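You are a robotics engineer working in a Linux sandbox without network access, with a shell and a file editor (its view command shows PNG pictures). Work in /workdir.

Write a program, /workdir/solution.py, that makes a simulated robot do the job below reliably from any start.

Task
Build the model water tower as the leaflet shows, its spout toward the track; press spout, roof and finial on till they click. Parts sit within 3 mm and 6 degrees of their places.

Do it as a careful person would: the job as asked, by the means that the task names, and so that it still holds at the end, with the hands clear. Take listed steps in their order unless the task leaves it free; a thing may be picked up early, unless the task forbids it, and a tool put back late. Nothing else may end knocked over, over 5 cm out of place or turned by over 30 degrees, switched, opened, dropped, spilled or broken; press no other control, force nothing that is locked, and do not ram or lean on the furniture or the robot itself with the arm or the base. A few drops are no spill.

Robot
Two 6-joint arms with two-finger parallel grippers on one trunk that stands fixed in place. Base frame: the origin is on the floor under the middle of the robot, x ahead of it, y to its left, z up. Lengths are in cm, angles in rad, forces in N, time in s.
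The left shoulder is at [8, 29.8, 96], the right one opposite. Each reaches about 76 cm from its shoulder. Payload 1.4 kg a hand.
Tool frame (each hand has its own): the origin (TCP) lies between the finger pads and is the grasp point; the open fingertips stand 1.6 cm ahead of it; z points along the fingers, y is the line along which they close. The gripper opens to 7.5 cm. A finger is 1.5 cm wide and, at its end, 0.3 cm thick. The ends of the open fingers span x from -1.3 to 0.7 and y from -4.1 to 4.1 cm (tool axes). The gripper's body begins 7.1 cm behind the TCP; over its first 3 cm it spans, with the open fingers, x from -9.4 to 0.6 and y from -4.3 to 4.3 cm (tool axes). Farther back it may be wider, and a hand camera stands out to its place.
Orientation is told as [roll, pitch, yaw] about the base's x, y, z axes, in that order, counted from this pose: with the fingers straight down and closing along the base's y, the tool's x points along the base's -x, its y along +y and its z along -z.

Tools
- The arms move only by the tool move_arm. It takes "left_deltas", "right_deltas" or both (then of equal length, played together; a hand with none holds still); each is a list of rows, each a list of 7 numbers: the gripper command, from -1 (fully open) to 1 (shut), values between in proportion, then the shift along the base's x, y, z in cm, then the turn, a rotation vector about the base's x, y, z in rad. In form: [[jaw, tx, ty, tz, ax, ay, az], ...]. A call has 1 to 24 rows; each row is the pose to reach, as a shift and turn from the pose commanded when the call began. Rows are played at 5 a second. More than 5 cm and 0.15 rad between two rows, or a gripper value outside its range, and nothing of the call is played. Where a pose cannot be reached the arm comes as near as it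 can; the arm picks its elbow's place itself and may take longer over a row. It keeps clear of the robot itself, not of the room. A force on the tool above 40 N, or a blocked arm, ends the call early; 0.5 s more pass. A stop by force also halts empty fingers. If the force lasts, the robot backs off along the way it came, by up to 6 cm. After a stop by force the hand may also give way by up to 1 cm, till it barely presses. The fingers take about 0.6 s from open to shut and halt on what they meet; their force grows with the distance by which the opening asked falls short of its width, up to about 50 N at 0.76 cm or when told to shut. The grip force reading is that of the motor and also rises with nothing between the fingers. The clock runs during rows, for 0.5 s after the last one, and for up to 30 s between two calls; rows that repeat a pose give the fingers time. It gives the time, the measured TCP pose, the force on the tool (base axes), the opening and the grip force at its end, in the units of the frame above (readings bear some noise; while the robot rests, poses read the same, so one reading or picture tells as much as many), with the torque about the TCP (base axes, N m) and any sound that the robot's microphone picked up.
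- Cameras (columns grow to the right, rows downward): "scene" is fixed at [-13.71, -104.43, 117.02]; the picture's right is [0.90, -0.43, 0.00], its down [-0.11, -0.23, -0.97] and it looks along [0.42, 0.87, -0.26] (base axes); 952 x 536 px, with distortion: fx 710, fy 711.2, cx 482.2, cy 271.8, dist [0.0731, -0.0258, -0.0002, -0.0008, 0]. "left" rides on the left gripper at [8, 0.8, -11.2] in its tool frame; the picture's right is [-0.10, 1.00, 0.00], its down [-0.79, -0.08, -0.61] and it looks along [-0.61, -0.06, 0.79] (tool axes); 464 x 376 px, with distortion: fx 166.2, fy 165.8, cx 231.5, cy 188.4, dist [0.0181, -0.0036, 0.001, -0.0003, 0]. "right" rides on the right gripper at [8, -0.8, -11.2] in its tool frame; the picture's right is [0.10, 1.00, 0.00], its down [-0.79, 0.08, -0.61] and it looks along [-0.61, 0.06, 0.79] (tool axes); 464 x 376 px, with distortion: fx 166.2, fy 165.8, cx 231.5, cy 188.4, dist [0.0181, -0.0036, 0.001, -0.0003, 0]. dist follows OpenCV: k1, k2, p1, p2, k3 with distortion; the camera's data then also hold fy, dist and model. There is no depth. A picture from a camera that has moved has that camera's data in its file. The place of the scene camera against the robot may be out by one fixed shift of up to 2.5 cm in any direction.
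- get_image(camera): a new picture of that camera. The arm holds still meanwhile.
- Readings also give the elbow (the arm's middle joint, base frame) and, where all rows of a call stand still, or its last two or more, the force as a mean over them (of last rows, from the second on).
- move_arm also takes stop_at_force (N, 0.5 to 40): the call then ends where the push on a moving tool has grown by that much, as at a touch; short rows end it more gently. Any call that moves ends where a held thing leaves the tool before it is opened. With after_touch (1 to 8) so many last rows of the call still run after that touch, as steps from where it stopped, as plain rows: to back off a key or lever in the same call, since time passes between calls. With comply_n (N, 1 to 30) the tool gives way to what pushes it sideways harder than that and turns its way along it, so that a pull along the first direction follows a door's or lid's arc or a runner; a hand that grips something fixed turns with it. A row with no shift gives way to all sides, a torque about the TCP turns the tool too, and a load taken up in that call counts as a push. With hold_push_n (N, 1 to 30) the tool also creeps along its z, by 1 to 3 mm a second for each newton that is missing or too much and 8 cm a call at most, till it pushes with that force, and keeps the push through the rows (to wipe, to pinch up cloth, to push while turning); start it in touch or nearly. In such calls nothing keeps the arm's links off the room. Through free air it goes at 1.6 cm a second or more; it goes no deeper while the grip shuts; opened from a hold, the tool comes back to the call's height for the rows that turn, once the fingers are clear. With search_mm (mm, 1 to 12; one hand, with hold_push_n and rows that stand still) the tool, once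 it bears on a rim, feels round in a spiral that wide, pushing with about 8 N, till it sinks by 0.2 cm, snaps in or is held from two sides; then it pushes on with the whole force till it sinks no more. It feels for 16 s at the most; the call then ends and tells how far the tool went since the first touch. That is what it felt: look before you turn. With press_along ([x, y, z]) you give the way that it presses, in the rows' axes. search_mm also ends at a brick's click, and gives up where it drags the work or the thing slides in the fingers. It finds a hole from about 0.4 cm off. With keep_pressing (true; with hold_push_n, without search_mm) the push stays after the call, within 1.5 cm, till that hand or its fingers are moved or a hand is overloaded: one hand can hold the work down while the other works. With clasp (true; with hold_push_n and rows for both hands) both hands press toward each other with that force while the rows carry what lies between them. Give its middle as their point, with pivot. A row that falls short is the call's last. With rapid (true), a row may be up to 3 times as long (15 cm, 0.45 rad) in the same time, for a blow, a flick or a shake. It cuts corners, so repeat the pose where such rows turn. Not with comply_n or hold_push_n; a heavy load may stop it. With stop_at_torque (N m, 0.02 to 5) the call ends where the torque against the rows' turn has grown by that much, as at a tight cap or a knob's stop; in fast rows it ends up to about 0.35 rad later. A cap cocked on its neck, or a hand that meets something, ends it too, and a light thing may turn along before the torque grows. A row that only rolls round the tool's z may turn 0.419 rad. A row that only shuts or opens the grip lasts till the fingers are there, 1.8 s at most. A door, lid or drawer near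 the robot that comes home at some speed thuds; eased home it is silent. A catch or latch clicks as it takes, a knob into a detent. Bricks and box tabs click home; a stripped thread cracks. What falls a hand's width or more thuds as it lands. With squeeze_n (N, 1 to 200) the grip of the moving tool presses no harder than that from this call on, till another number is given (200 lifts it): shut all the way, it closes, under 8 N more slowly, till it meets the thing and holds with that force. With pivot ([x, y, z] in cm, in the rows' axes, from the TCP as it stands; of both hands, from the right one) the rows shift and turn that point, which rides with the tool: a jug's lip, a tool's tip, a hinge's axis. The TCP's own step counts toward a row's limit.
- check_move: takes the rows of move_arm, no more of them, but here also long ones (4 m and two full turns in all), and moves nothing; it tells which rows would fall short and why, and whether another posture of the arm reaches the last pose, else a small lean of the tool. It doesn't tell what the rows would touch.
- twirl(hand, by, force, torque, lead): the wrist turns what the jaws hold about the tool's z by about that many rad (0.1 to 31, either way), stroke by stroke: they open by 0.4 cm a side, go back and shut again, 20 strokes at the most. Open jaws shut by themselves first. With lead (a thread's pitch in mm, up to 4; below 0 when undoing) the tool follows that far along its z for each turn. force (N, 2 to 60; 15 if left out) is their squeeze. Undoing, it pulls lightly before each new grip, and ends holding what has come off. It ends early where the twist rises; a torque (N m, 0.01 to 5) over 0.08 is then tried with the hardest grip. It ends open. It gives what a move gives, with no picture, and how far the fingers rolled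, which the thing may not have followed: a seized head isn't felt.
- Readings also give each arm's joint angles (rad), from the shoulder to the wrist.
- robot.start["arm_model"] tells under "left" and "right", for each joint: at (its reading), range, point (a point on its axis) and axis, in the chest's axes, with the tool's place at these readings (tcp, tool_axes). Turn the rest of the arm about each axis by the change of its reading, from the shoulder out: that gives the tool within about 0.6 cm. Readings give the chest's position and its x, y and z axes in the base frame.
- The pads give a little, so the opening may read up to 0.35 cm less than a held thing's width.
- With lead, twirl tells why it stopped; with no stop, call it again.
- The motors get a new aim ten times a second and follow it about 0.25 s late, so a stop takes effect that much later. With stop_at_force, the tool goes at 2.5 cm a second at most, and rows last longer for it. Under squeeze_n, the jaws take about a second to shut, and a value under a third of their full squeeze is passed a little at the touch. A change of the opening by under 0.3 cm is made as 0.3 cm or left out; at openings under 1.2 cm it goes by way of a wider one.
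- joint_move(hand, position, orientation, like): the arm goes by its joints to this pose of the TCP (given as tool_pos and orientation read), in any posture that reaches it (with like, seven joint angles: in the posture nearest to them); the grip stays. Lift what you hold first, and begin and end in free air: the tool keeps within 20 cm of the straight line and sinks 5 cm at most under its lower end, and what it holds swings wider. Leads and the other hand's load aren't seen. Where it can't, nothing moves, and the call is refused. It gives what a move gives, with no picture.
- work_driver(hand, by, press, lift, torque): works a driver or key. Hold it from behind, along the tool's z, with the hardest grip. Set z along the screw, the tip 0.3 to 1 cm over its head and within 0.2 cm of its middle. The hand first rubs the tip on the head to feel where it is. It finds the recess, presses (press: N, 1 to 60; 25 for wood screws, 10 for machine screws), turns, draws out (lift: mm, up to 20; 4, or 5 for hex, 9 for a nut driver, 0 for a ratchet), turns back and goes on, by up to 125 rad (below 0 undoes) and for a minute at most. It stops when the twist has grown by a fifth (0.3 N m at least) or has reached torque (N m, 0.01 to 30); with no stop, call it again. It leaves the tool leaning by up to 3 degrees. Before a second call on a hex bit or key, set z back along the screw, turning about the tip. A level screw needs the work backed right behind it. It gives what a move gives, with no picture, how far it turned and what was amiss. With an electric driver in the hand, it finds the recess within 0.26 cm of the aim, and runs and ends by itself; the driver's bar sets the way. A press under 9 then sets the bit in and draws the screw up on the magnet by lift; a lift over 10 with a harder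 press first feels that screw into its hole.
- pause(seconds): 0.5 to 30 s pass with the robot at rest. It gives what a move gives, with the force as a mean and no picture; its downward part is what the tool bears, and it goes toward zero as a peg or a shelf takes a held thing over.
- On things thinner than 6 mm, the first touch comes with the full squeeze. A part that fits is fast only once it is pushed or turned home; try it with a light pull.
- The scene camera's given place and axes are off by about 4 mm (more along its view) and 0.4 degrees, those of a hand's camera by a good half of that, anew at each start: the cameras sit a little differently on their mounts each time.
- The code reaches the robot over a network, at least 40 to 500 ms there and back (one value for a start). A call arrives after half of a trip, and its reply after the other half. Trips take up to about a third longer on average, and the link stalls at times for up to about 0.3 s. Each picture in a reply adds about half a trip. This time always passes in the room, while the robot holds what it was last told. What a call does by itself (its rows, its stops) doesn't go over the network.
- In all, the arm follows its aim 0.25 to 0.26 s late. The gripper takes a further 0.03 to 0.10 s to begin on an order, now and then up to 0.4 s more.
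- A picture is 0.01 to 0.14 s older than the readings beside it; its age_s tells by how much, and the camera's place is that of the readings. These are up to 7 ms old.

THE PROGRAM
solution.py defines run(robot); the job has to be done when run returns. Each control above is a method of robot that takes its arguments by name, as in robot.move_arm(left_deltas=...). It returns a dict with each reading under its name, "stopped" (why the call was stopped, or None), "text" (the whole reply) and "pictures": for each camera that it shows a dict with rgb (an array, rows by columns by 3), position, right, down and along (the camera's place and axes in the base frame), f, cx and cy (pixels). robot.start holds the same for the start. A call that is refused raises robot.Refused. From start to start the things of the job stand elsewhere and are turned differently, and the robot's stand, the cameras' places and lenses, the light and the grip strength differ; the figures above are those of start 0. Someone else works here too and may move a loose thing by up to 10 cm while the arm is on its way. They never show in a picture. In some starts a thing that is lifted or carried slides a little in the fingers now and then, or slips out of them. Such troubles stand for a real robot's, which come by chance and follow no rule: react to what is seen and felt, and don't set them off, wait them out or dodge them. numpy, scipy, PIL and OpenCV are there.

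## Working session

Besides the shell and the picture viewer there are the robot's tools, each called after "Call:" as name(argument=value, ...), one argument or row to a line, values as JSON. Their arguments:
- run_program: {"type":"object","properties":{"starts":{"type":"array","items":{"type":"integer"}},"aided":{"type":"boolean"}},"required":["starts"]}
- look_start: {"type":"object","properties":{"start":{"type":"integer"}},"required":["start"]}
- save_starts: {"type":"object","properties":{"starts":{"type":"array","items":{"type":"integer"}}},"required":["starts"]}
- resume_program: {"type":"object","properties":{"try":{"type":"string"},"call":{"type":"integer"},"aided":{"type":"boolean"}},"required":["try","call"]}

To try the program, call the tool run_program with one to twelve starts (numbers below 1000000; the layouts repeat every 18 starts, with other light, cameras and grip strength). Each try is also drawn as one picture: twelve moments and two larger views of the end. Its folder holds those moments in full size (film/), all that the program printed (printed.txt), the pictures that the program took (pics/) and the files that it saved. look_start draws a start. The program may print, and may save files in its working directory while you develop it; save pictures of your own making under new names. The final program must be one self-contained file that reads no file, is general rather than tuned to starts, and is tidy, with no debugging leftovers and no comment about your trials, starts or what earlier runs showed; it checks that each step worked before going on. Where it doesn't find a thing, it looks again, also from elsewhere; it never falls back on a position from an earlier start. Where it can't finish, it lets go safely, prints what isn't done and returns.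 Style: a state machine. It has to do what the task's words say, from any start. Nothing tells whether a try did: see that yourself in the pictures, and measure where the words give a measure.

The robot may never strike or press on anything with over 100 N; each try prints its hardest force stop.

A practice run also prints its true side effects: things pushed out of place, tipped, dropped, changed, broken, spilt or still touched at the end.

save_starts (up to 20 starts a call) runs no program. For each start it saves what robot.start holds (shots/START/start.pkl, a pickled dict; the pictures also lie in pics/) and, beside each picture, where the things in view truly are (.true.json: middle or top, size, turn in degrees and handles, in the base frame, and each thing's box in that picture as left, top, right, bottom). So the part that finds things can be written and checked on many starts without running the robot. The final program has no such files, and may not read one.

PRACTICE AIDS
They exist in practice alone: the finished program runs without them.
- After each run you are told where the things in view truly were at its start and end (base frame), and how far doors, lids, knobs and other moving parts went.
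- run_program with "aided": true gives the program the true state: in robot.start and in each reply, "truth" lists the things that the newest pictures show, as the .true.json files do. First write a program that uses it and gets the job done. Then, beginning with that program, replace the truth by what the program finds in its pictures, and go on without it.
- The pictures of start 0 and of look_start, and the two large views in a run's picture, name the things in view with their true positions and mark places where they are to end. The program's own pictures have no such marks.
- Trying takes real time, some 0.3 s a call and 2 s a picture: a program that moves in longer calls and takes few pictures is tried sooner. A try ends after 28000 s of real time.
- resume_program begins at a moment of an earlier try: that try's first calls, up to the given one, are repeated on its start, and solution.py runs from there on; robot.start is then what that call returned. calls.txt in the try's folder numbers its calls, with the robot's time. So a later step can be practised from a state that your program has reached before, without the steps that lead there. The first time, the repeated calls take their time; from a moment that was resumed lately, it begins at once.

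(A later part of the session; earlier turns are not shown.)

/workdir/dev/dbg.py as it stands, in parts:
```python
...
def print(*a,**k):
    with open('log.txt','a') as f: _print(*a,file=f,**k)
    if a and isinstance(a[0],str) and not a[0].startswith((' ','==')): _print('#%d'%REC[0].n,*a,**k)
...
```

View /workdir/runs/034_start59/film.png

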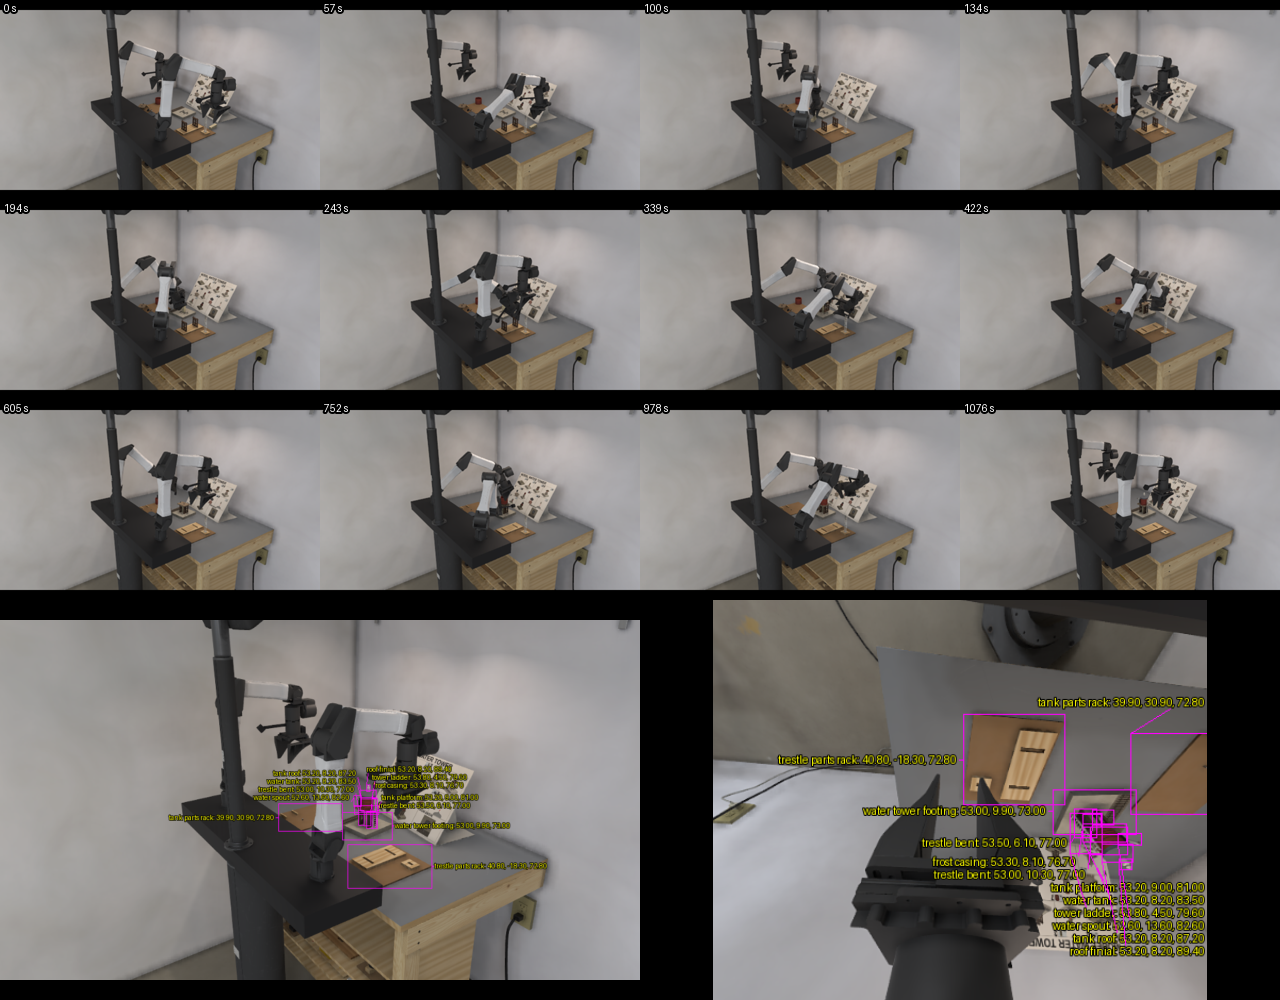

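```bash
cd /workdir && cp -r src src_bak9 && cat dev/build.py && cat src/head.txt && python dev/build.py final out=/workdir/tmp/final.py && wc tmp/final.py && awk 'length>120{c++} END{print c}' tmp/final.py && awk 'length>120{print FILENAME":"FNR": "length}' tmp/final.py | sort -k2 -n | tail -3; sed -n 1,40p tmp/final.py
```

```text
"""python dev/build.py [final | RUN@CALL] [stop=N] : writes solution.py"""
import sys,glob,re
args=sys.argv[1:]; final='final' in args
imports,body=set(),[]
for f in sorted(glob.glob('/workdir/src/[a-z]_*.py')):
    out=[]
    for line in open(f).read().split('\n'):
        if re.match(r'from [a-z]_\w+ import \*',line): continue
        if re.match(r'(import|from) \w',line): imports.add(line); continue
        if line.endswith('#DBG') and final: continue
        out.append(line)
    body.append('\n'.join(out).strip('\n'))
std=sorted((i for i in imports if not re.search('cv2|numpy|scipy',i)),key=lambda i:(i.startswith('from'),i)); third=sorted(imports-set(std),key=lambda i:(i.startswith('from'),i))
text=open('/workdir/src/head.txt').read()+'\n'.join(std)+'\n\n'+'\n'.join(third)+'\n\n'+'\n\n\n'.join(body)+'\n'
if not final:
    res=next((a for a in args if '@' in a),None); stop=next((int(a[5:]) for a in args if a.startswith('stop=')),0)
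    if res: r,c=res.split('@'); res=glob.glob('/workdir/runs/%s*'%r)[0]+'/ck%04d.pkl'%int(c)
    text+='\nRESUME=%r\nSTOP=%r\n'%(res,stop)+open('/workdir/dev/dbg.py').read()
open(next((a[4:] for a in args if a.startswith('out=')),'/workdir/solution.py'),'w').write(text)
for a in args:
    if a.startswith('exp='): open('/workdir/solution.py','a').write(open('/workdir/dev/%s.py'%a[4:]).read())
"""Builds the model water tower with two arms, guided by the cameras on the hands.

The readings of the arms are some millimetres off, far more than the joints of the kit allow. So the program keeps
shape models of all parts, fits their edges to each picture, and feeds the fits to one Kalman filter that estimates
the poses of the parts together with the errors of both arms. A state machine (Builder, at the end) goes through
the leaflet's steps: find the part, plan the grips, take it, fit it, press it home, check it, recover if need be.
"""
  2764  16956 138571 tmp/final.py
19
tmp/final.py:788: 125
tmp/final.py:1319: 127
tmp/final.py:2513: 128
"""Builds the model water tower with two arms, guided by the cameras on the hands.

The readings of the arms are some millimetres off, far more than the joints of the kit allow. So the program keeps
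shape models of all parts, fits their edges to each picture, and feeds the fits to one Kalman filter that estimates
the poses of the parts together with the errors of both arms. A state machine (Builder, at the end) goes through
the leaflet's steps: find the part, plan the grips, take it, fit it, press it home, check it, recover if need be.
"""
import copy
import itertools
import math
import re
from contextlib import contextmanager, suppress
from enum import Enum
from functools import lru_cache
from functools import partial

import cv2
import numpy as np
from scipy import ndimage
from scipy.sparse.csgraph import dijkstra
from scipy.spatial import ConvexHull
from scipy.spatial.distance import cdist
from scipy.spatial.transform import Rotation

# ----------------------------------------------------------------------------
# Rigid motions (4 x 4 matrices, cm and rad)
# ----------------------------------------------------------------------------
X, Y, Z = np.eye(3)
HAND_DOWN = np.diag([-1.0, 1.0, -1.0])


def unit(v):
    v = np.asarray(v, float)
    return v / np.maximum(np.linalg.norm(v, axis=-1, keepdims=True), 1e-12)


def norm(v):
    return float(np.linalg.norm(v))
```

```bash
cd /workdir && cat src/e_world.py; sed -n 140,300p src/f_move.py
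```

```text
from d_parts import *
from contextlib import contextmanager, suppress


class Trouble(Exception):
    """A step did not go as planned; the state machine decides what comes next."""


class Outdated(Trouble):
    """Things lie a little otherwise than the plan assumed."""


class Missing(Trouble):
    """A body is not where it was."""

    def __init__(self, body):
        super().__init__("the %s is not where it was" % body.name)
        self.body = body


# ----------------------------------------------------------------------------
# An arm: its readings, its commands, and where it truly is
# ----------------------------------------------------------------------------
OFFSETS, BASE, PLAY, MOUNT = (slice(i, i + 6) for i in range(0, 24, 6))
JOINT_PLAY = np.array([0.0022, 0.0015, 0.0015, 0.002, 0.003, 0.003])


class Arm:
    """The readings come from the motors. error holds the estimate of what lies between them and the truth:
    joint offsets, a nudge of the arm's foot, the joints' play since the last move, and a nudge of the camera."""

    def __init__(self, robot, name, first):
        start = robot.start
        self.robot, self.name, self.slot = robot, name, np.arange(first, first + 24)
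        self.side = 1 if name == "left" else -1
        chest = pose(np.array(start["chest axes"]).T, start["chest position"])
        self.kin = Kinematics(start["arm_model"][name], chest)
        self.foot = pose(None, self.kin.points[0])
        self.error = np.zeros(24)
        self.load, self.load_width, self.opening = None, 0.0, OPEN
        self.sent = pose(from_rpy(start[name + "_orientation"]), start[name + "_tool_pos"])
        self.lens = View(start["pictures"][name])
        self.mount = inv(self.sent) @ self.lens.T
        self.take(start)
        self.rested = self.q

    @property
    def lags(self):
        miss = gap(self.read, self.sent)
        return norm(miss[:3]) > 1.5 or norm(miss[3:]) > 0.06

    @property
    def blocked(self):
        """Whether the tool is held off its command in a way that its own weight does not explain."""
        miss = gap(self.sent, self.read)
        print("      miss", miss) if norm(miss[:3]) > 0.35 or norm(miss[3:]) > 0.02 else 0  #DBG
        return miss[2] > 0.5 or norm(miss[:2]) > 0.7 or norm(miss[3:]) > 0.05

    def take(self, reply):
        reading = {key[len(self.name) + 1:]: value for key, value in reply.items() if key.startswith(self.name)}
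        self.width, self.force = reading["grip_width"], np.array(reading["force"])
        self.q = np.array(reading["joint angles"])[REAL_JOINTS]
        self.reads(pose(from_rpy(reading["orientation"]), reading["tool_pos"]))

    def reads(self, T):
        q = self.kin.inverse(T)
        self.read, self.q = T, self.q if np.isnan(q).any() else q
        self.refresh()

    def refresh(self):
        self.base = nudged(self.foot, self.error[BASE]) @ inv(self.foot)
        self.tool = self.chain(self.q + self.error[PLAY])[2]
        self.camera = self.tool @ nudged(self.mount, self.error[MOUNT])

    def chain(self, q):
        """The true places of the joints' points and axes and of the tool when the joints read q."""
        points, axes, T = self.kin.chain(q + self.error[OFFSETS])
        return apply(self.base, points), axes @ self.base[:3, :3].T, self.base @ T

    def joints(self, T, slack=0.0):
        """What the joints must read for the tool to be truly at T; None where that leaves less slack."""
        q = self.kin.inverse(inv(self.base) @ T) - self.error[OFFSETS]
        return q if self.kin.slack(q) >= slack else None

    def slack(self, T):
        return self.kin.slack(self.kin.inverse(inv(self.base) @ T) - self.error[OFFSETS])

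    def rates(self, point):
        """How the errors nudge a frame at point that rides on the tool."""
        points, axes, _ = self.chain(self.q)
        joints = np.vstack([np.cross(axes, point - points).T, axes.T])
        return np.hstack([joints, carry(point - self.foot[:3, 3]), joints, np.zeros((6, 6))])

    def play(self, poses, **options):
        """Sends poses (as the motors should read them) as rows; gives the last reply."""
        jaw = float(np.clip(1 - 2 * self.opening / OPEN, -1, 1))
        for i in range(0, len(poses), 24):
            rows = [[jaw] + gap(self.sent, T).tolist() for T in poses[i:i + 24]]
            reply = self.robot.move_arm(**{self.name + "_deltas": rows}, **options)
            self.take(reply)
            self.sent = poses[i:i + 24][-1]
            if reply["stopped"] or "hold_push_n" in options:
                self.sent = self.read
                break
        return reply

    def photograph(self):
        picture = self.robot.get_image(camera=self.name)["pictures"][self.name]
        view = View(picture)
        self.reads(view.T @ inv(self.mount))
        view.arm, view.T = self, self.camera
        return view


# ----------------------------------------------------------------------------
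# The world: one Kalman filter over both arms' errors and all bodies' poses
# ----------------------------------------------------------------------------
SLID = spread([0.3, 0.3, 0.01], [0.001, 0.001, 0.04])
BUMPED = spread([0.5, 0.5, 0.2], [0.08, 0.08, 0.12])
SLIPPED = spread([0.25, 0.03, 0.25], [0.012, 0.08, 0.012])
ROCKED = spread([0.2, 0.2, 0.12], 0.04)
IN_SLOT = spread(0.1, 0.02)


class Body:
    """One thing. T is its pose in the room, or in the tool's frame while an arm holds it; None until it is found.
    base is the body that it is plugged into, and with which it moves. decoys are places where it was sought in vain,
    visited the poses from which it was taken, failed the holds on it that went wrong."""

    def __init__(self, part, first):
        self.part, self.shape, self.name = part, part.shape, part.name
        self.slot = np.arange(first, first + 6)
        self.T = self.holder = self.base = None
        self.decoys, self.visited, self.failed = [], [], []

    @property
    def pose(self):
        return self.holder.tool @ self.T if self.holder else self.T

    @property
    def centre(self):
        return apply(self.pose, self.shape.centre)

    @property
    def leeway(self):
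        """How it may have moved, if it is not seen where it was. What stands in a slot can only rock in it."""
        if self.base and not self.holder and self.part in (BENT, LADDER):
            rocking = carry(self.centre - self.T[:3, 3]) @ np.r_[0, 0, 0, self.T[:3, 0]]
            return 0.04 ** 2 * np.outer(rocking, rocking) + spread(0.02, 0.004)
        return SLIPPED if self.holder else ROCKED if self.base else BUMPED if self.part.pinches else SLID


class World:
    gains = []  #DBG
    def __init__(self, robot):
        self.rng = np.random.default_rng(0)
        self.arms = [Arm(robot, "left", 0), Arm(robot, "right", 24)]
        kit = [FOOTING, TRESTLE_RACK, TANK_RACK, LEAFLET, CASING, BENT, BENT, PLATFORM, SPOUT, TANK, ROOF, FINIAL,
               LADDER]
        self.bodies = [Body(part, 48 + 6 * i) for i, part in enumerate(kit)]
        self.footing, self.trestle_rack, self.tank_rack, self.leaflet = self.bodies[:4]
        self.landmarks, self.parts = self.bodies[:3], self.bodies[4:]
        self.bents, self.platform = self.bodies[5:7], self.bodies[7]
        self.cov = np.zeros((48 + 6 * len(kit),) * 2)
        for arm in self.arms:
            sigma = np.r_[0.015, 0.015, 0.02, 0.05, 0.04, 0.04, [1.2] * 3, [0.003] * 3, JOINT_PLAY,
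                          [0.22] * 3, [0.003] * 3]
            self.cov[arm.slot, arm.slot] = sigma ** 2
            self.correct(self.tool_rates(arm, arm.tool[:3, 3]), np.diag([2.5] * 3 + [0] * 3), np.zeros(6))

    def other(self, arm):
        return self.arms[arm is self.arms[0]]

    def known(self, but=()):
        return [body for body in self.bodies if body.T is not None and body not in but]

    # -- the filter
    def tool_rates(self, arm, point):
        H = np.zeros((6, len(self.cov)))
        H[:, arm.slot] = arm.rates(point)
        return H

    def camera_rates(self, arm, point):
        H = self.tool_rates(arm, point)
        H[:, arm.slot[MOUNT]] = carry(point - arm.camera[:3, 3]) @ turned(arm.tool[:3, :3])
        return H

    def body_rates(self, body, point):
        H = self.tool_rates(body.holder, point) if body.holder else np.zeros((6, len(self.cov)))
        H[:, body.slot] = carry(point - body.pose[:3, 3]) @ turned(body.holder.tool[:3, :3] if body.holder else np.eye(3))
        return H

    def correct(self, H, info, pull):
        """Takes in evidence whose cost is 0.5 z' info z - pull' z, where z is H times the state's correction."""
        PH = self.cov @ H.T
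        gain = PH @ np.linalg.inv(np.eye(6) + info @ H @ PH)
        change = gain @ pull
        self.cov -= gain @ info @ PH.T
        self.cov = (self.cov + self.cov.T) / 2
        for arm in self.arms:
            arm.error += change[arm.slot]
            arm.refresh()
        for body in self.known():
            body.T = nudged(body.T, change[body.slot])

    def snapshot(self):
        return self.cov.copy(), [arm.error.copy() for arm in self.arms], [(body.T, body.base) for body in self.bodies]

    def restore(self, snapshot):
        self.cov = snapshot[0].copy()
        for arm, error in zip(self.arms, snapshot[1]):
            arm.error = error.copy()
            arm.refresh()
        for body, state in zip(self.bodies, snapshot[2]):
            body.T, body.base = state

    def rewrite(self, slot, H, noise):
        """The errors in slot become H times the state, plus noise."""
        rows = H @ self.cov
        corner = rows @ H.T + noise
        self.cov[slot, :], self.cov[:, slot] = rows, rows.T
        self.cov[np.ix_(slot, slot)] = corner

    def reseat(self, arm):
        """The joints sit anew in their play."""
        arm.error[PLAY] = 0
        arm.refresh()
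        self.rewrite(arm.slot[PLAY], np.zeros((6, len(self.cov))), np.diag(JOINT_PLAY) ** 2)

    def moved(self, arm):
        """With a move the joints' offsets drift, the more the farther it goes, and what is held may creep."""
        self.reseat(arm)
        self.cov[arm.slot[OFFSETS], arm.slot[OFFSETS]] += 0.0003 ** 2 + JOINT_PLAY ** 2 * norm(arm.q - arm.rested)
        arm.rested = arm.q
        if arm.load:
            self.loosen(arm.load, SLIPPED / 200)

    def stack(self, body):
        """The body with all that is plugged into it."""
        return [body] + [rider for other in self.known() if other.base is body and not other.holder
                         for rider in self.stack(other)]

    def loosen(self, body, cov):
        """The body's stack may have moved by a nudge with this spread (about its middle, in its parent's axes)."""
        about = apply(body.T, body.shape.centre)
        G = np.zeros((len(self.cov), 6))
        for rider in self.stack(body):
            G[rider.slot] = carry(rider.T[:3, 3] - about)
            if rider.part.round:
                G[rider.slot[3:]] -= np.outer(rider.T[:3, 2], rider.T[:3, 2]) @ G[rider.slot[3:]]
        self.cov += G @ cov @ G.T

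    def sway(self, by):
        """The bents may have rocked in their slots, which shifts the platform with all on it by so much."""
        across, along = self.footing.T[:3, :2].T
        G = np.zeros(len(self.cov))
        for bent in self.bents if self.platform.base and not self.platform.holder else []:
            G[bent.slot[3:]] = -across / BENT_HEIGHT
            for rider in self.stack(self.platform):
                G[rider.slot[:3]] = along
        self.cov += by ** 2 * np.outer(G, G)

    @property
    def lean(self):
        """How far the platform has been shifted that way."""
        return apply(inv(self.footing.T), self.platform.pose[:3, 3])[1] if self.platform.base else 0.0

    def put(self, body, T, cov, holder=None):
        """Starts the body's estimate afresh."""
        if body.holder:
            body.holder.load = None
        body.T, body.holder, body.base = T, holder, None
        if holder:
            holder.load, holder.load_width = body, holder.width
        self.rewrite(body.slot, np.zeros((6, len(self.cov))), 0)
        self.loosen(body, cov)

    def let_go(self, body):
        self.rewrite(body.slot, self.body_rates(body, body.pose[:3, 3]), 0)
        body.T, body.holder.load, body.holder = body.pose, None, None

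    def tie(self, body, base, T, cov):
        """Takes in that the body lies at the pose T within the spread cov, as seen from base (None: the room)."""
        point = body.pose[:3, 3]
        H = self.body_rates(body, point) - (self.body_rates(base, point) if base else 0)
        info = np.linalg.inv(cov)
        self.correct(H, info, info @ gap(body.pose, T))

    def reframe(self, body, change):
        """Moves the body's frame by a change that leaves its shape where it is."""
        H = np.zeros((6, len(self.cov)))
        H[:, body.slot] = carry((body.T @ change - body.T)[:3, 3])
        self.rewrite(body.slot, H, 0)
        body.T = body.T @ change

    # -- pictures
    def hands(self, viewer):
        """The grippers as things that hide others: shape, pose, and how much to allow around them."""
        return [(hand_shape(round(arm.width, 1), arm is not viewer), arm.tool, 0.12 if arm is viewer else 0.3)
                for arm in self.arms]

    def postures(self):
        return {arm: (arm.q, arm.width) for arm in self.arms}

    def photograph(self, arm):
        view = arm.photograph()
        view.postures, view.fits = self.postures(), {}
        return view

    @contextmanager
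    def supposing(self, postures):
        """For a while, reckons with the arms at these joint readings and openings."""
        def assume(wanted):
            for arm, (q, width) in wanted.items():
                if norm(q - arm.q) > 0.002:
                    arm.q, arm.width = q, width
                    self.reseat(arm)

        present = self.postures()
        assume(postures)
        try:
            yield
        finally:
            assume(present)

    @contextmanager
    def recalling(self, view):
        """For a while, reckons with the arms as they stood when the view was taken."""
        with self.supposing(view.postures):
            view.T = view.arm.camera
            yield

    def scene(self, but=()):
        return [(body.shape, body.pose) for body in self.known(but)]

    def outline(self, view, body):
        return Edges(view, body.shape, body.pose, self.scene([body]), self.hands(view.arm))

    def absorb(self, view, H, fit, prior):
        """Takes in a fit, less sharp than it claims: beside the edges' bias,
        the filter is only nearly linear while the joints' offsets are still in doubt."""
        doubt = self.cov.diagonal()[view.arm.slot[OFFSETS]].sum()
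        soften = np.linalg.inv(np.eye(6) + fit.info @ fit.edges.bias(fit.T, fit.T[:3, 3], 2 * doubt))
        self.correct(H, soften @ fit.info, soften @ (fit.pull + fit.info @ gap(prior, fit.T)))

    def measure_fingers(self, view):
        arm = view.arm
        H = self.tool_rates(arm, arm.tool[:3, 3]) - self.camera_rates(arm, arm.tool[:3, 3])
        view.T = arm.camera
        fit = Fit(view, hand_shape(arm.width), arm.tool, H @ self.cov @ H.T, [], [], self.rng)
        if fit.match > 0.7:
            self.absorb(view, H, fit, arm.tool)

    def sighting(self, view, body, point):
        """How the errors nudge the body about point as the view's camera sees it, and that nudge's covariance."""
        H = self.body_rates(body, point) - self.camera_rates(view.arm, point)
        pixel = norm(body.centre - view.T[:3, 3]) / view.focal[0]
        return H, H @ self.cov @ H.T + spread(0.25 * pixel, 0.25 * pixel / body.shape.radius)

    def measure(self, view, body, hint=None):
        """Fits the body to the view, and takes the fit in if it is good."""
        with self.recalling(view):
            T = body.pose
            H, cov = self.sighting(view, body, T[:3, 3])
            fit = Fit(view, body.shape, T, cov, self.scene([body]), self.hands(view.arm), self.rng, hint)
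            if fit.good:
                self.absorb(view, H, fit, T)
        return fit

    def follow(self, views, body):
        """Measures the body in the views. Where they agree poorly with it, searches all of them at once
        for a better pose within its leeway, and then farther out."""
        before = self.snapshot()
        fits = [self.measure(view, body) for view in views]
        for farther, content in ((1, 0.7), (3, 0.45)):
            count = sum(fit.count for fit in fits)
            if count < 8 or all(fit.count < 8 or (fit.match > content and fit.surprise < 8 * farther) for fit in fits):
                break
            kept, outlines = self.snapshot(), []
            self.restore(before)
            self.loosen(body, body.leeway * farther ** 2)
            for view in views:
                with self.recalling(view):
                    outlines.append(self.outline(view, body))
                    cov = self.sighting(view, body, body.pose[:3, 3])[1]
            hint = search_pose(outlines, body.pose, cov, self.rng), spread(0.04, 0.04 / body.shape.radius)
            moved = [self.measure(view, body, hint) for view in views]
            gain = sum(fit.worth for fit in moved) - sum(fit.worth for fit in fits)
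            self.gains.append((body.name, farther, round(gain, 1), round(count), round(overall(fits), 2), round(overall(moved), 2), round(norm(hint[0][:3, 3] - before[2][self.bodies.index(body)][0][:3, 3]), 2) if not body.holder else 0))  #DBG
            if overall(moved) > 0.5 and gain > (1.5 + 0.04 * count) * (farther + 0.5 * bool(body.holder)):
                fits = moved
                self.gains[-1] += ("TAKEN",)  #DBG
            else:
                self.restore(kept)
        for view, fit in zip(views, fits):
            view.fits[body] = fit

    def look(self, arms, focus=()):
        """Views by these arms' cameras, in which the nearest landmarks and the bodies in focus are followed."""
        views = [self.photograph(arm) for arm in arms]
        landmarks = sorted(self.landmarks, key=lambda body: norm(body.centre - arms[-1].tool[:3, 3]))
        self.gains = []  #DBG
        for body in dict.fromkeys(landmarks[:2] + list(focus)):
            self.follow(views, body)
        return views

    def absent(self, views, body):
        """Whether the body's edges should be in plain sight in the views, and are not there."""
        fits = [view.fits[body] for view in views]
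        return sum(fit.count for fit in fits) > 10 and not seen(views, body) and overall(fits) < 0.32


def seen(views, body):
    return any(view.fits[body].good for view in views)
            self.hear(arm, sound)
        if arm.load and (arm.width < arm.load_width - 0.4 or arm.width < 0.04):
            body = arm.load
            self.let_go(body)
            body.T = body.T if body.base else None
            raise Missing(body)
        if reply["stopped"]:
            raise Trouble("the %s arm was stopped: %s" % (arm.name, reply["stopped"]))

    def command(self, arm, T):
        """The pose that the motors should read for the tool to be truly at T."""
        q = arm.joints(T, -0.02)
        if q is None:
            raise Trouble("the %s arm cannot reach there" % arm.name)
        return arm.kin.forward(q)

    def straight(self, arm, T, fastest=1.0):
        start, goal = arm.sent, self.command(arm, T)
        self.send(arm, eased(lambda s: between(start, goal, s), fastest))

    def set_jaws(self, arm, opening, **options):
        arm.opening = min(opening, OPEN)
        self.send(arm, [arm.sent] * 3, **options)

    def load_of(self, arm):
        return (arm.load.part, arm.load.T) if arm.load else None

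    def run_joints(self, arm, route, opening):
        """Runs the joints through the route, setting the opening on its last leg; tells whether the tool arrived."""
        for a, b in zip(route, route[1:]):
            if b is route[-1] and opening is not None:
                arm.opening = min(opening, OPEN)
            rows = 1 + int(np.abs(b - a).max() / 0.14)
            self.send(arm, eased(lambda s: arm.kin.forward(a + (b - a) * s), 3.0 if arm.load else 4.0, rows))
            if arm.lags:
                self.send(arm, [arm.sent] * 4)
            if arm.lags:
                print("   FELL SHORT", arm.name, arm.q, gap(arm.read, arm.sent), arm.robot.last[-300:])  #DBG
                arm.sent = arm.read
                return False
        return True

    def travel(self, arm, T, opening=None, ask=True):
        """Takes the tool to T along a clear way; with ask, the other arm steps aside if it must."""
        goal, load, other = arm.joints(T, -0.02), self.load_of(arm), self.other(arm)
        if goal is None:
            raise Trouble("the %s arm cannot reach there" % arm.name)
        width, room = max(arm.width, opening or 0), Room(self, arm)
        if width > arm.width + 0.5 and room.clearance(arm.q, width) < 1.5 and room.clearance(goal, arm.width) > 1:
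            self.travel(arm, T, None, ask)
            return self.set_jaws(arm, opening)
        alone = Room(self, arm, partner=False).clearance(goal, width, load)
        hemmed = ask and not other.load and room.clearance(goal, width, load) < min(1.0, alone - 0.01)
        route = None if hemmed else room.path(arm.q, goal, width, load, self.rng)
        if route is None or not self.run_joints(arm, route, opening):
            if not ask:
                raise Trouble("there is no clear way for the %s arm" % arm.name)
            self.park(other, False)
            self.travel(arm, T, opening, False)

    def park(self, arm, ask=True):
        T = pose(HAND_DOWN, [29, 31 * arm.side, 100])
        if norm(gap(arm.tool, T)) > 2:
            self.travel(arm, T, None, ask)

    def hold_up(self, arm):
        """Takes the held body to a near place in free air, where the other hand can see between the fingers."""
        room, load, start = Room(self, arm, partner=False), self.load_of(arm), arm.tool
        x, y = start[0, 3], np.clip(start[1, 3], -16, 16)
        tools = [pose(rot(turn * Z) @ start[:3, :3], place) for turn in np.arange(-3, 4) / 2
                 for place in itertools.product((x, x - 9), (y, y - 11, y + 11), (83, 89, 95))]

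        def cost(T):
            hidden = abs(T[:3, 1] @ unit(self.other(arm).foot[:3, 3] - T[:3, 3]))
            return norm(gap(start, T) * [1, 1, 1, 3, 3, 3]) + 40 * hidden / arm.load.shape.radius

        for T in sorted(tools, key=cost):
            if arm.slack(T) > 0.1 and room.clearance(arm.joints(T), arm.width, load) > 4:
                return self.travel(arm, T)

    def approach(self, arm, T, bodies, opening=None):
        """On a long way to T, halts short of it to see that the bodies have not been moved meanwhile."""
        halt = shifted(backed(T, 5), 3 * Z)
        q, width = arm.joints(halt, 0.03), max(arm.width, opening or 0)
        far = norm(arm.tool[:3, 3] - T[:3, 3]) > 6
        if far and q is not None and Room(self, arm).clearance(q, width, self.load_of(arm)) > 1.5:
            self.travel(arm, halt, opening)
            self.expect([arm], bodies)

    def expect(self, arms, bodies):
        """Looks, and makes sure that the bodies are there; the footing stands for all that is built on it."""
        built = [body for body in bodies if body in self.stack(self.footing)]
        views = self.look(arms, [self.footing] * bool(built) + bodies)
        for body in [self.footing] * bool(built) + [body for body in bodies if body not in built]:
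            if self.absent(views, body):
                raise Trouble("the %s has slid in the fingers" % body.name) if body.holder else Missing(body)
        return views

    # -- where to look from
    def promise(self, arm, camera, body, anchors, point):
        """The information that the arm's camera is likely to give, from the pose camera, on a nudge of the body
        about point: against the anchors, if there are any."""
        view, other = copy.copy(arm.lens), self.other(arm)
        view.T = camera
        hands = [(hand_shape(round(other.width, 1), True), other.tool, 0.3),
                 (hand_shape(round(arm.width, 1) if arm.load else OPEN), camera @ inv(arm.mount), 0.12)]
        infos = [Edges(view, each.shape, each.pose, self.scene([each]), hands).promise(each.pose, point)
                 + 0.01 * np.eye(6) for each in [body] + anchors]
        return np.linalg.inv(np.linalg.inv(infos[0]) + np.linalg.inv(sum(infos[1:]))) if anchors else infos[0]

    def viewpoint(self, room, body, anchors, point, cameras, rises):
        """A tool pose, clear in the room, whose view from one of these rises above the level best adds to
        what the cameras (pairs of arm and pose) tell of the body near point."""
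        arm, options, axis = room.arm, [], body.pose[:3, 2]
        known = np.linalg.inv(spread(0.3, 0.1)) + sum(self.promise(*each, body, anchors, point) for each in cameras)
        known[3:, 3:] += 1e4 * body.part.round * np.outer(axis, axis)
        weights = np.array([1, 1, 0.5, 2, 2, 2])
        for azimuth, rise in itertools.product(np.arange(16) * np.pi / 8, rises):
            ray, info = rot(Z * azimuth) @ rot(Y * rise) @ X, None
            turns = [rot(ray * roll) @ turn_onto([0, -0.42, 1], ray) for roll in np.arange(8) * np.pi / 4]
            for reach in (16, 20, 25, 32):
                tools = np.array([pose(R, point - ray * reach) for R in turns]) @ inv(arm.mount)
                tools = tools[arm.slack(tools) > 0.1]
                if len(tools) and info is None:
                    info = self.promise(arm, pose(turns[0], point - ray * 20), body, anchors, point)
                for T in tools:
                    doubt = weights @ np.linalg.inv(known + info * (20 / reach) ** 3).diagonal()
                    options.append((math.log(doubt) + 0.003 * norm((arm.joints(T) - arm.q) * JOINT_SWEEP), T))
        options.sort(key=lambda option: option[0])
        return next((T for _, T in options if room.clearance(arm.joints(T), OPEN) > 2.0), None)

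    def close_view(self, body, views, rises, focus=(), anchors=(), floor=TABLE_Z):
        """The view that adds most to these views of the body, by the nearest free hand, which keeps above floor."""
        cameras = [(view.arm, view.T) for view in views]
        for arm in sorted(self.arms, key=lambda arm: norm(body.centre - arm.foot[:3, 3])):
            room = Room(self, arm, partner=bool(self.other(arm).load))
            room.floor = floor
            T = None if arm.load else self.viewpoint(room, body, list(anchors), body.centre, cameras, rises)
            if T is not None:
                self.travel(arm, T, OPEN)
                return self.look([arm], focus)[0]
        raise Trouble("no hand can get a close look at the %s" % body.name)

    def overview(self, shaken):
        """Views of the whole table from above; with shaken, from somewhat other places."""
        views = []
        for arm, (outer, inner) in zip(self.arms, ((32, 10), (-30, -8))):
            self.park(self.other(arm))
            for x, y, lean in ((35, outer, 0), (47, outer, 0.35), (47, inner, 0.35), (35, inner, 0)):
                yaw = 0.6 * math.atan2(y - arm.foot[1, 3], x - arm.foot[0, 3])
                T = pose(rot(Z * yaw) @ rot(-Y * lean) @ HAND_DOWN, [x, y, 90])
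                T = nudged(T, shaken * self.rng.uniform([-5, -7, 0, -0.2, -0.1, -0.5], [1, 7, 3, 0.2, 0.1, 0.5]))
                room, load = Room(self, arm), self.load_of(arm)
                for place in (shifted(T, up * Z) for up in (0, 3, 6, 9, 12)):
                    q = arm.joints(place, 0.03)
                    if q is not None and room.clearance(q, OPEN, load) > 2.5:
                        self.travel(arm, place, None if load else OPEN)
                        views.append(self.photograph(arm))
                        break
        return views
```

```bash
cd /workdir && cat > dev/lint.py <<'E'
import ast,re,sys,collections
src=open(sys.argv[1]).read(); t=ast.parse(src)
words=collections.Counter(re.findall(r'\w+',re.sub(r'""".*?"""|#.*','',src,flags=re.S) if 0 else src))
loads=collections.Counter()
for n in ast.walk(t):
    if isinstance(n,ast.Name) and isinstance(n.ctx,ast.Load): loads[n.id]+=1
    if isinstance(n,ast.Attribute) and isinstance(n.ctx,ast.Load): loads[n.attr]+=1
for n in ast.walk(t):
    if isinstance(n,(ast.FunctionDef,ast.ClassDef)) and not loads[n.name] and not n.name.startswith(('__','on_')): print('unused def',n.name,n.lineno)
    if isinstance(n,ast.Attribute) and isinstance(n.ctx,ast.Store) and not loads[n.attr]: print('unused attr',n.attr,n.lineno)
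    if isinstance(n,(ast.Import,ast.ImportFrom)):
        for a in n.names:
            if not loads[a.asname or a.name]: print('unused import',a.name)
    if isinstance(n,ast.FunctionDef):
        L={m.id for m in ast.walk(n) if isinstance(m,ast.Name) and isinstance(m.ctx,ast.Load)}
        for m in ast.walk(n):
            if isinstance(m,ast.Name) and isinstance(m.ctx,ast.Store) and m.id not in L and m.id!='_': print('unused local',n.name,m.id,m.lineno)
        for a in n.args.args:
            if a.arg not in L and a.arg!='self': print('unused arg',n.name,a.arg,n.lineno)
for n in t.body:
    if isinstance(n,ast.Assign):
        for m in ast.walk(n):
            if isinstance(m,ast.Name) and isinstance(m.ctx,ast.Store) and not loads[m.id] and m.id!='_': print('unused const',m.id,m.lineno)
import builtins
defined=set(dir(builtins))|{m.id for m in ast.walk(t) if isinstance(m,ast.Name) and isinstance(m.ctx,ast.Store)}|{m.name for m in ast.walk(t) if isinstance(m,(ast.FunctionDef,ast.ClassDef,ast.ExceptHandler))}|{m.arg for m in ast.walk(t) if isinstance(m,ast.arg)}|{m.asname or m.name for m in ast.walk(t) if isinstance(m,ast.alias)}
for m in ast.walk(t):
    if isinstance(m,ast.Name) and m.id not in defined: print('UNDEFINED',m.id,m.lineno)
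for i,l in enumerate(src.split('\n'),1):
    if len(l)>120: print('long',i,l)
E
python dev/lint.py tmp/final.py; grep -n "print(" tmp/final.py; grep -n "trouble.body\|\.body\b" tmp/final.py | grep -i trouble
```

```text
unused def yaw_of 108
unused def to_rpy 133
unused def run 2763
unused arg hear arm 1386
unused arg hear sound 1386
long 784 BENT = Part("bent", bent_shape(), 2, [((0, 0, 6.6), X, 5.2, 0), ((0, 0, 6.45), Y, 0.8, 0.3), ((0, 0, 4.0), X, 4.74, 0.6)])
long 788 SPOUT = Part("spout", spout_shape(), 1, [((0, 0, 2.3), X, 1.15, 0), ((0, 0, 2.7), Y, 1.15, 0.3), ((0, 0, 1.5), Z, 3.0, 0.5)])
long 793 LADDER = Part("ladder", ladder_shape(), 2, [((0, 0, z), X, 1.7, cost) for z, cost in ((12.2, 0), (9.0, 0.1), (5.0, 0.3))]
long 825     return shape.box((-2, 8), 1.6, (-12.2, -11.2), GRIPPER_GREY, 0).box((7.6, 9.9), 3.2, (-12.9, -10.6), GRIPPER_GREY, 0)
long 1037         H[:, body.slot] = carry(point - body.pose[:3, 3]) @ turned(body.holder.tool[:3, :3] if body.holder else np.eye(3))
long 1319             least = min(least, (hand_shape(round(width, 1), True).distance(np.eye(4), spikes) - 0.8 * allowance(spikes)).min())
long 1373         over = max(np.linalg.norm(steps[:, :3], axis=1).max() / fastest, np.linalg.norm(steps[:, 3:], axis=1).max() / 0.135)
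long 1596         found.append((pose(R, edge + 0.1 * Z - R @ on_finger), abs(span[1]), 12 * (tilt - 0.32) ** 2 + 0.5 * swing ** 2))
long 1697             self.plays[grip, opening] = min(hand.distance(backed(self.grips[grip], back), skin).min() for back in (0, 1, 2))
long 1840         light = (white + local_median(off * (free & (np.abs(off[..., 1]) < 0.15))[..., None], window)).astype(np.float32)
long 1873         return lookup(cv2.GaussianBlur(gain.astype(np.float32), (0, 0), 0.25 * radius * self.scale), uv / 2 - 0.25) * shown
long 1983         """Fits the body to the views in turn. Gives the share of its edges that were found, and a weight of evidence."""
long 1991         found, count = sum(fit.count * fit.match * (1 if fit.good else 0.6) for fit in fits), sum(fit.count for fit in fits)
long 2099                     below, on, above = (lookup(view.rgb, view.project(points + step * face[:3, 2]), cv2.INTER_CUBIC).sum(-1)
long 2103                     areas.append(cv2.contourArea(view.project(points[[0, 0, -1, -1], [0, -1, -1, 0]]).astype(np.float32)))
long 2219         rows = [shifted(start, (above[2, 3] - start[2, 3]) * s * Z) for s in (0.5, 1) if start[2, 3] < above[2, 3] - 0.4]
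long 2502         unseen = [body for body in self.landmarks + [self.leaflet] if not self.review(body, views, ((22, -48), (85, 52)))]
long 2513         for body in sorted(self.parts, key=lambda body: (not body.base, -body.shape.radius * (body.part is not CASING or 0.7))):
long 2748         for action in [self.free_hands] + [partial(act, arm) for act in (self.put_away, self.park) for arm in self.arms]:
2485:                print("%s: %s" % (state.name.lower(), trouble))
2752:                print("finish: %s" % trouble)
2755:        print("not done: " + ", ".join(undone) if undone else "the water tower is built")
2476:        self.body = self.hold = self.trouble = None
2667:            raise Trouble("there is no way to press the %s" % self.body.name)
```

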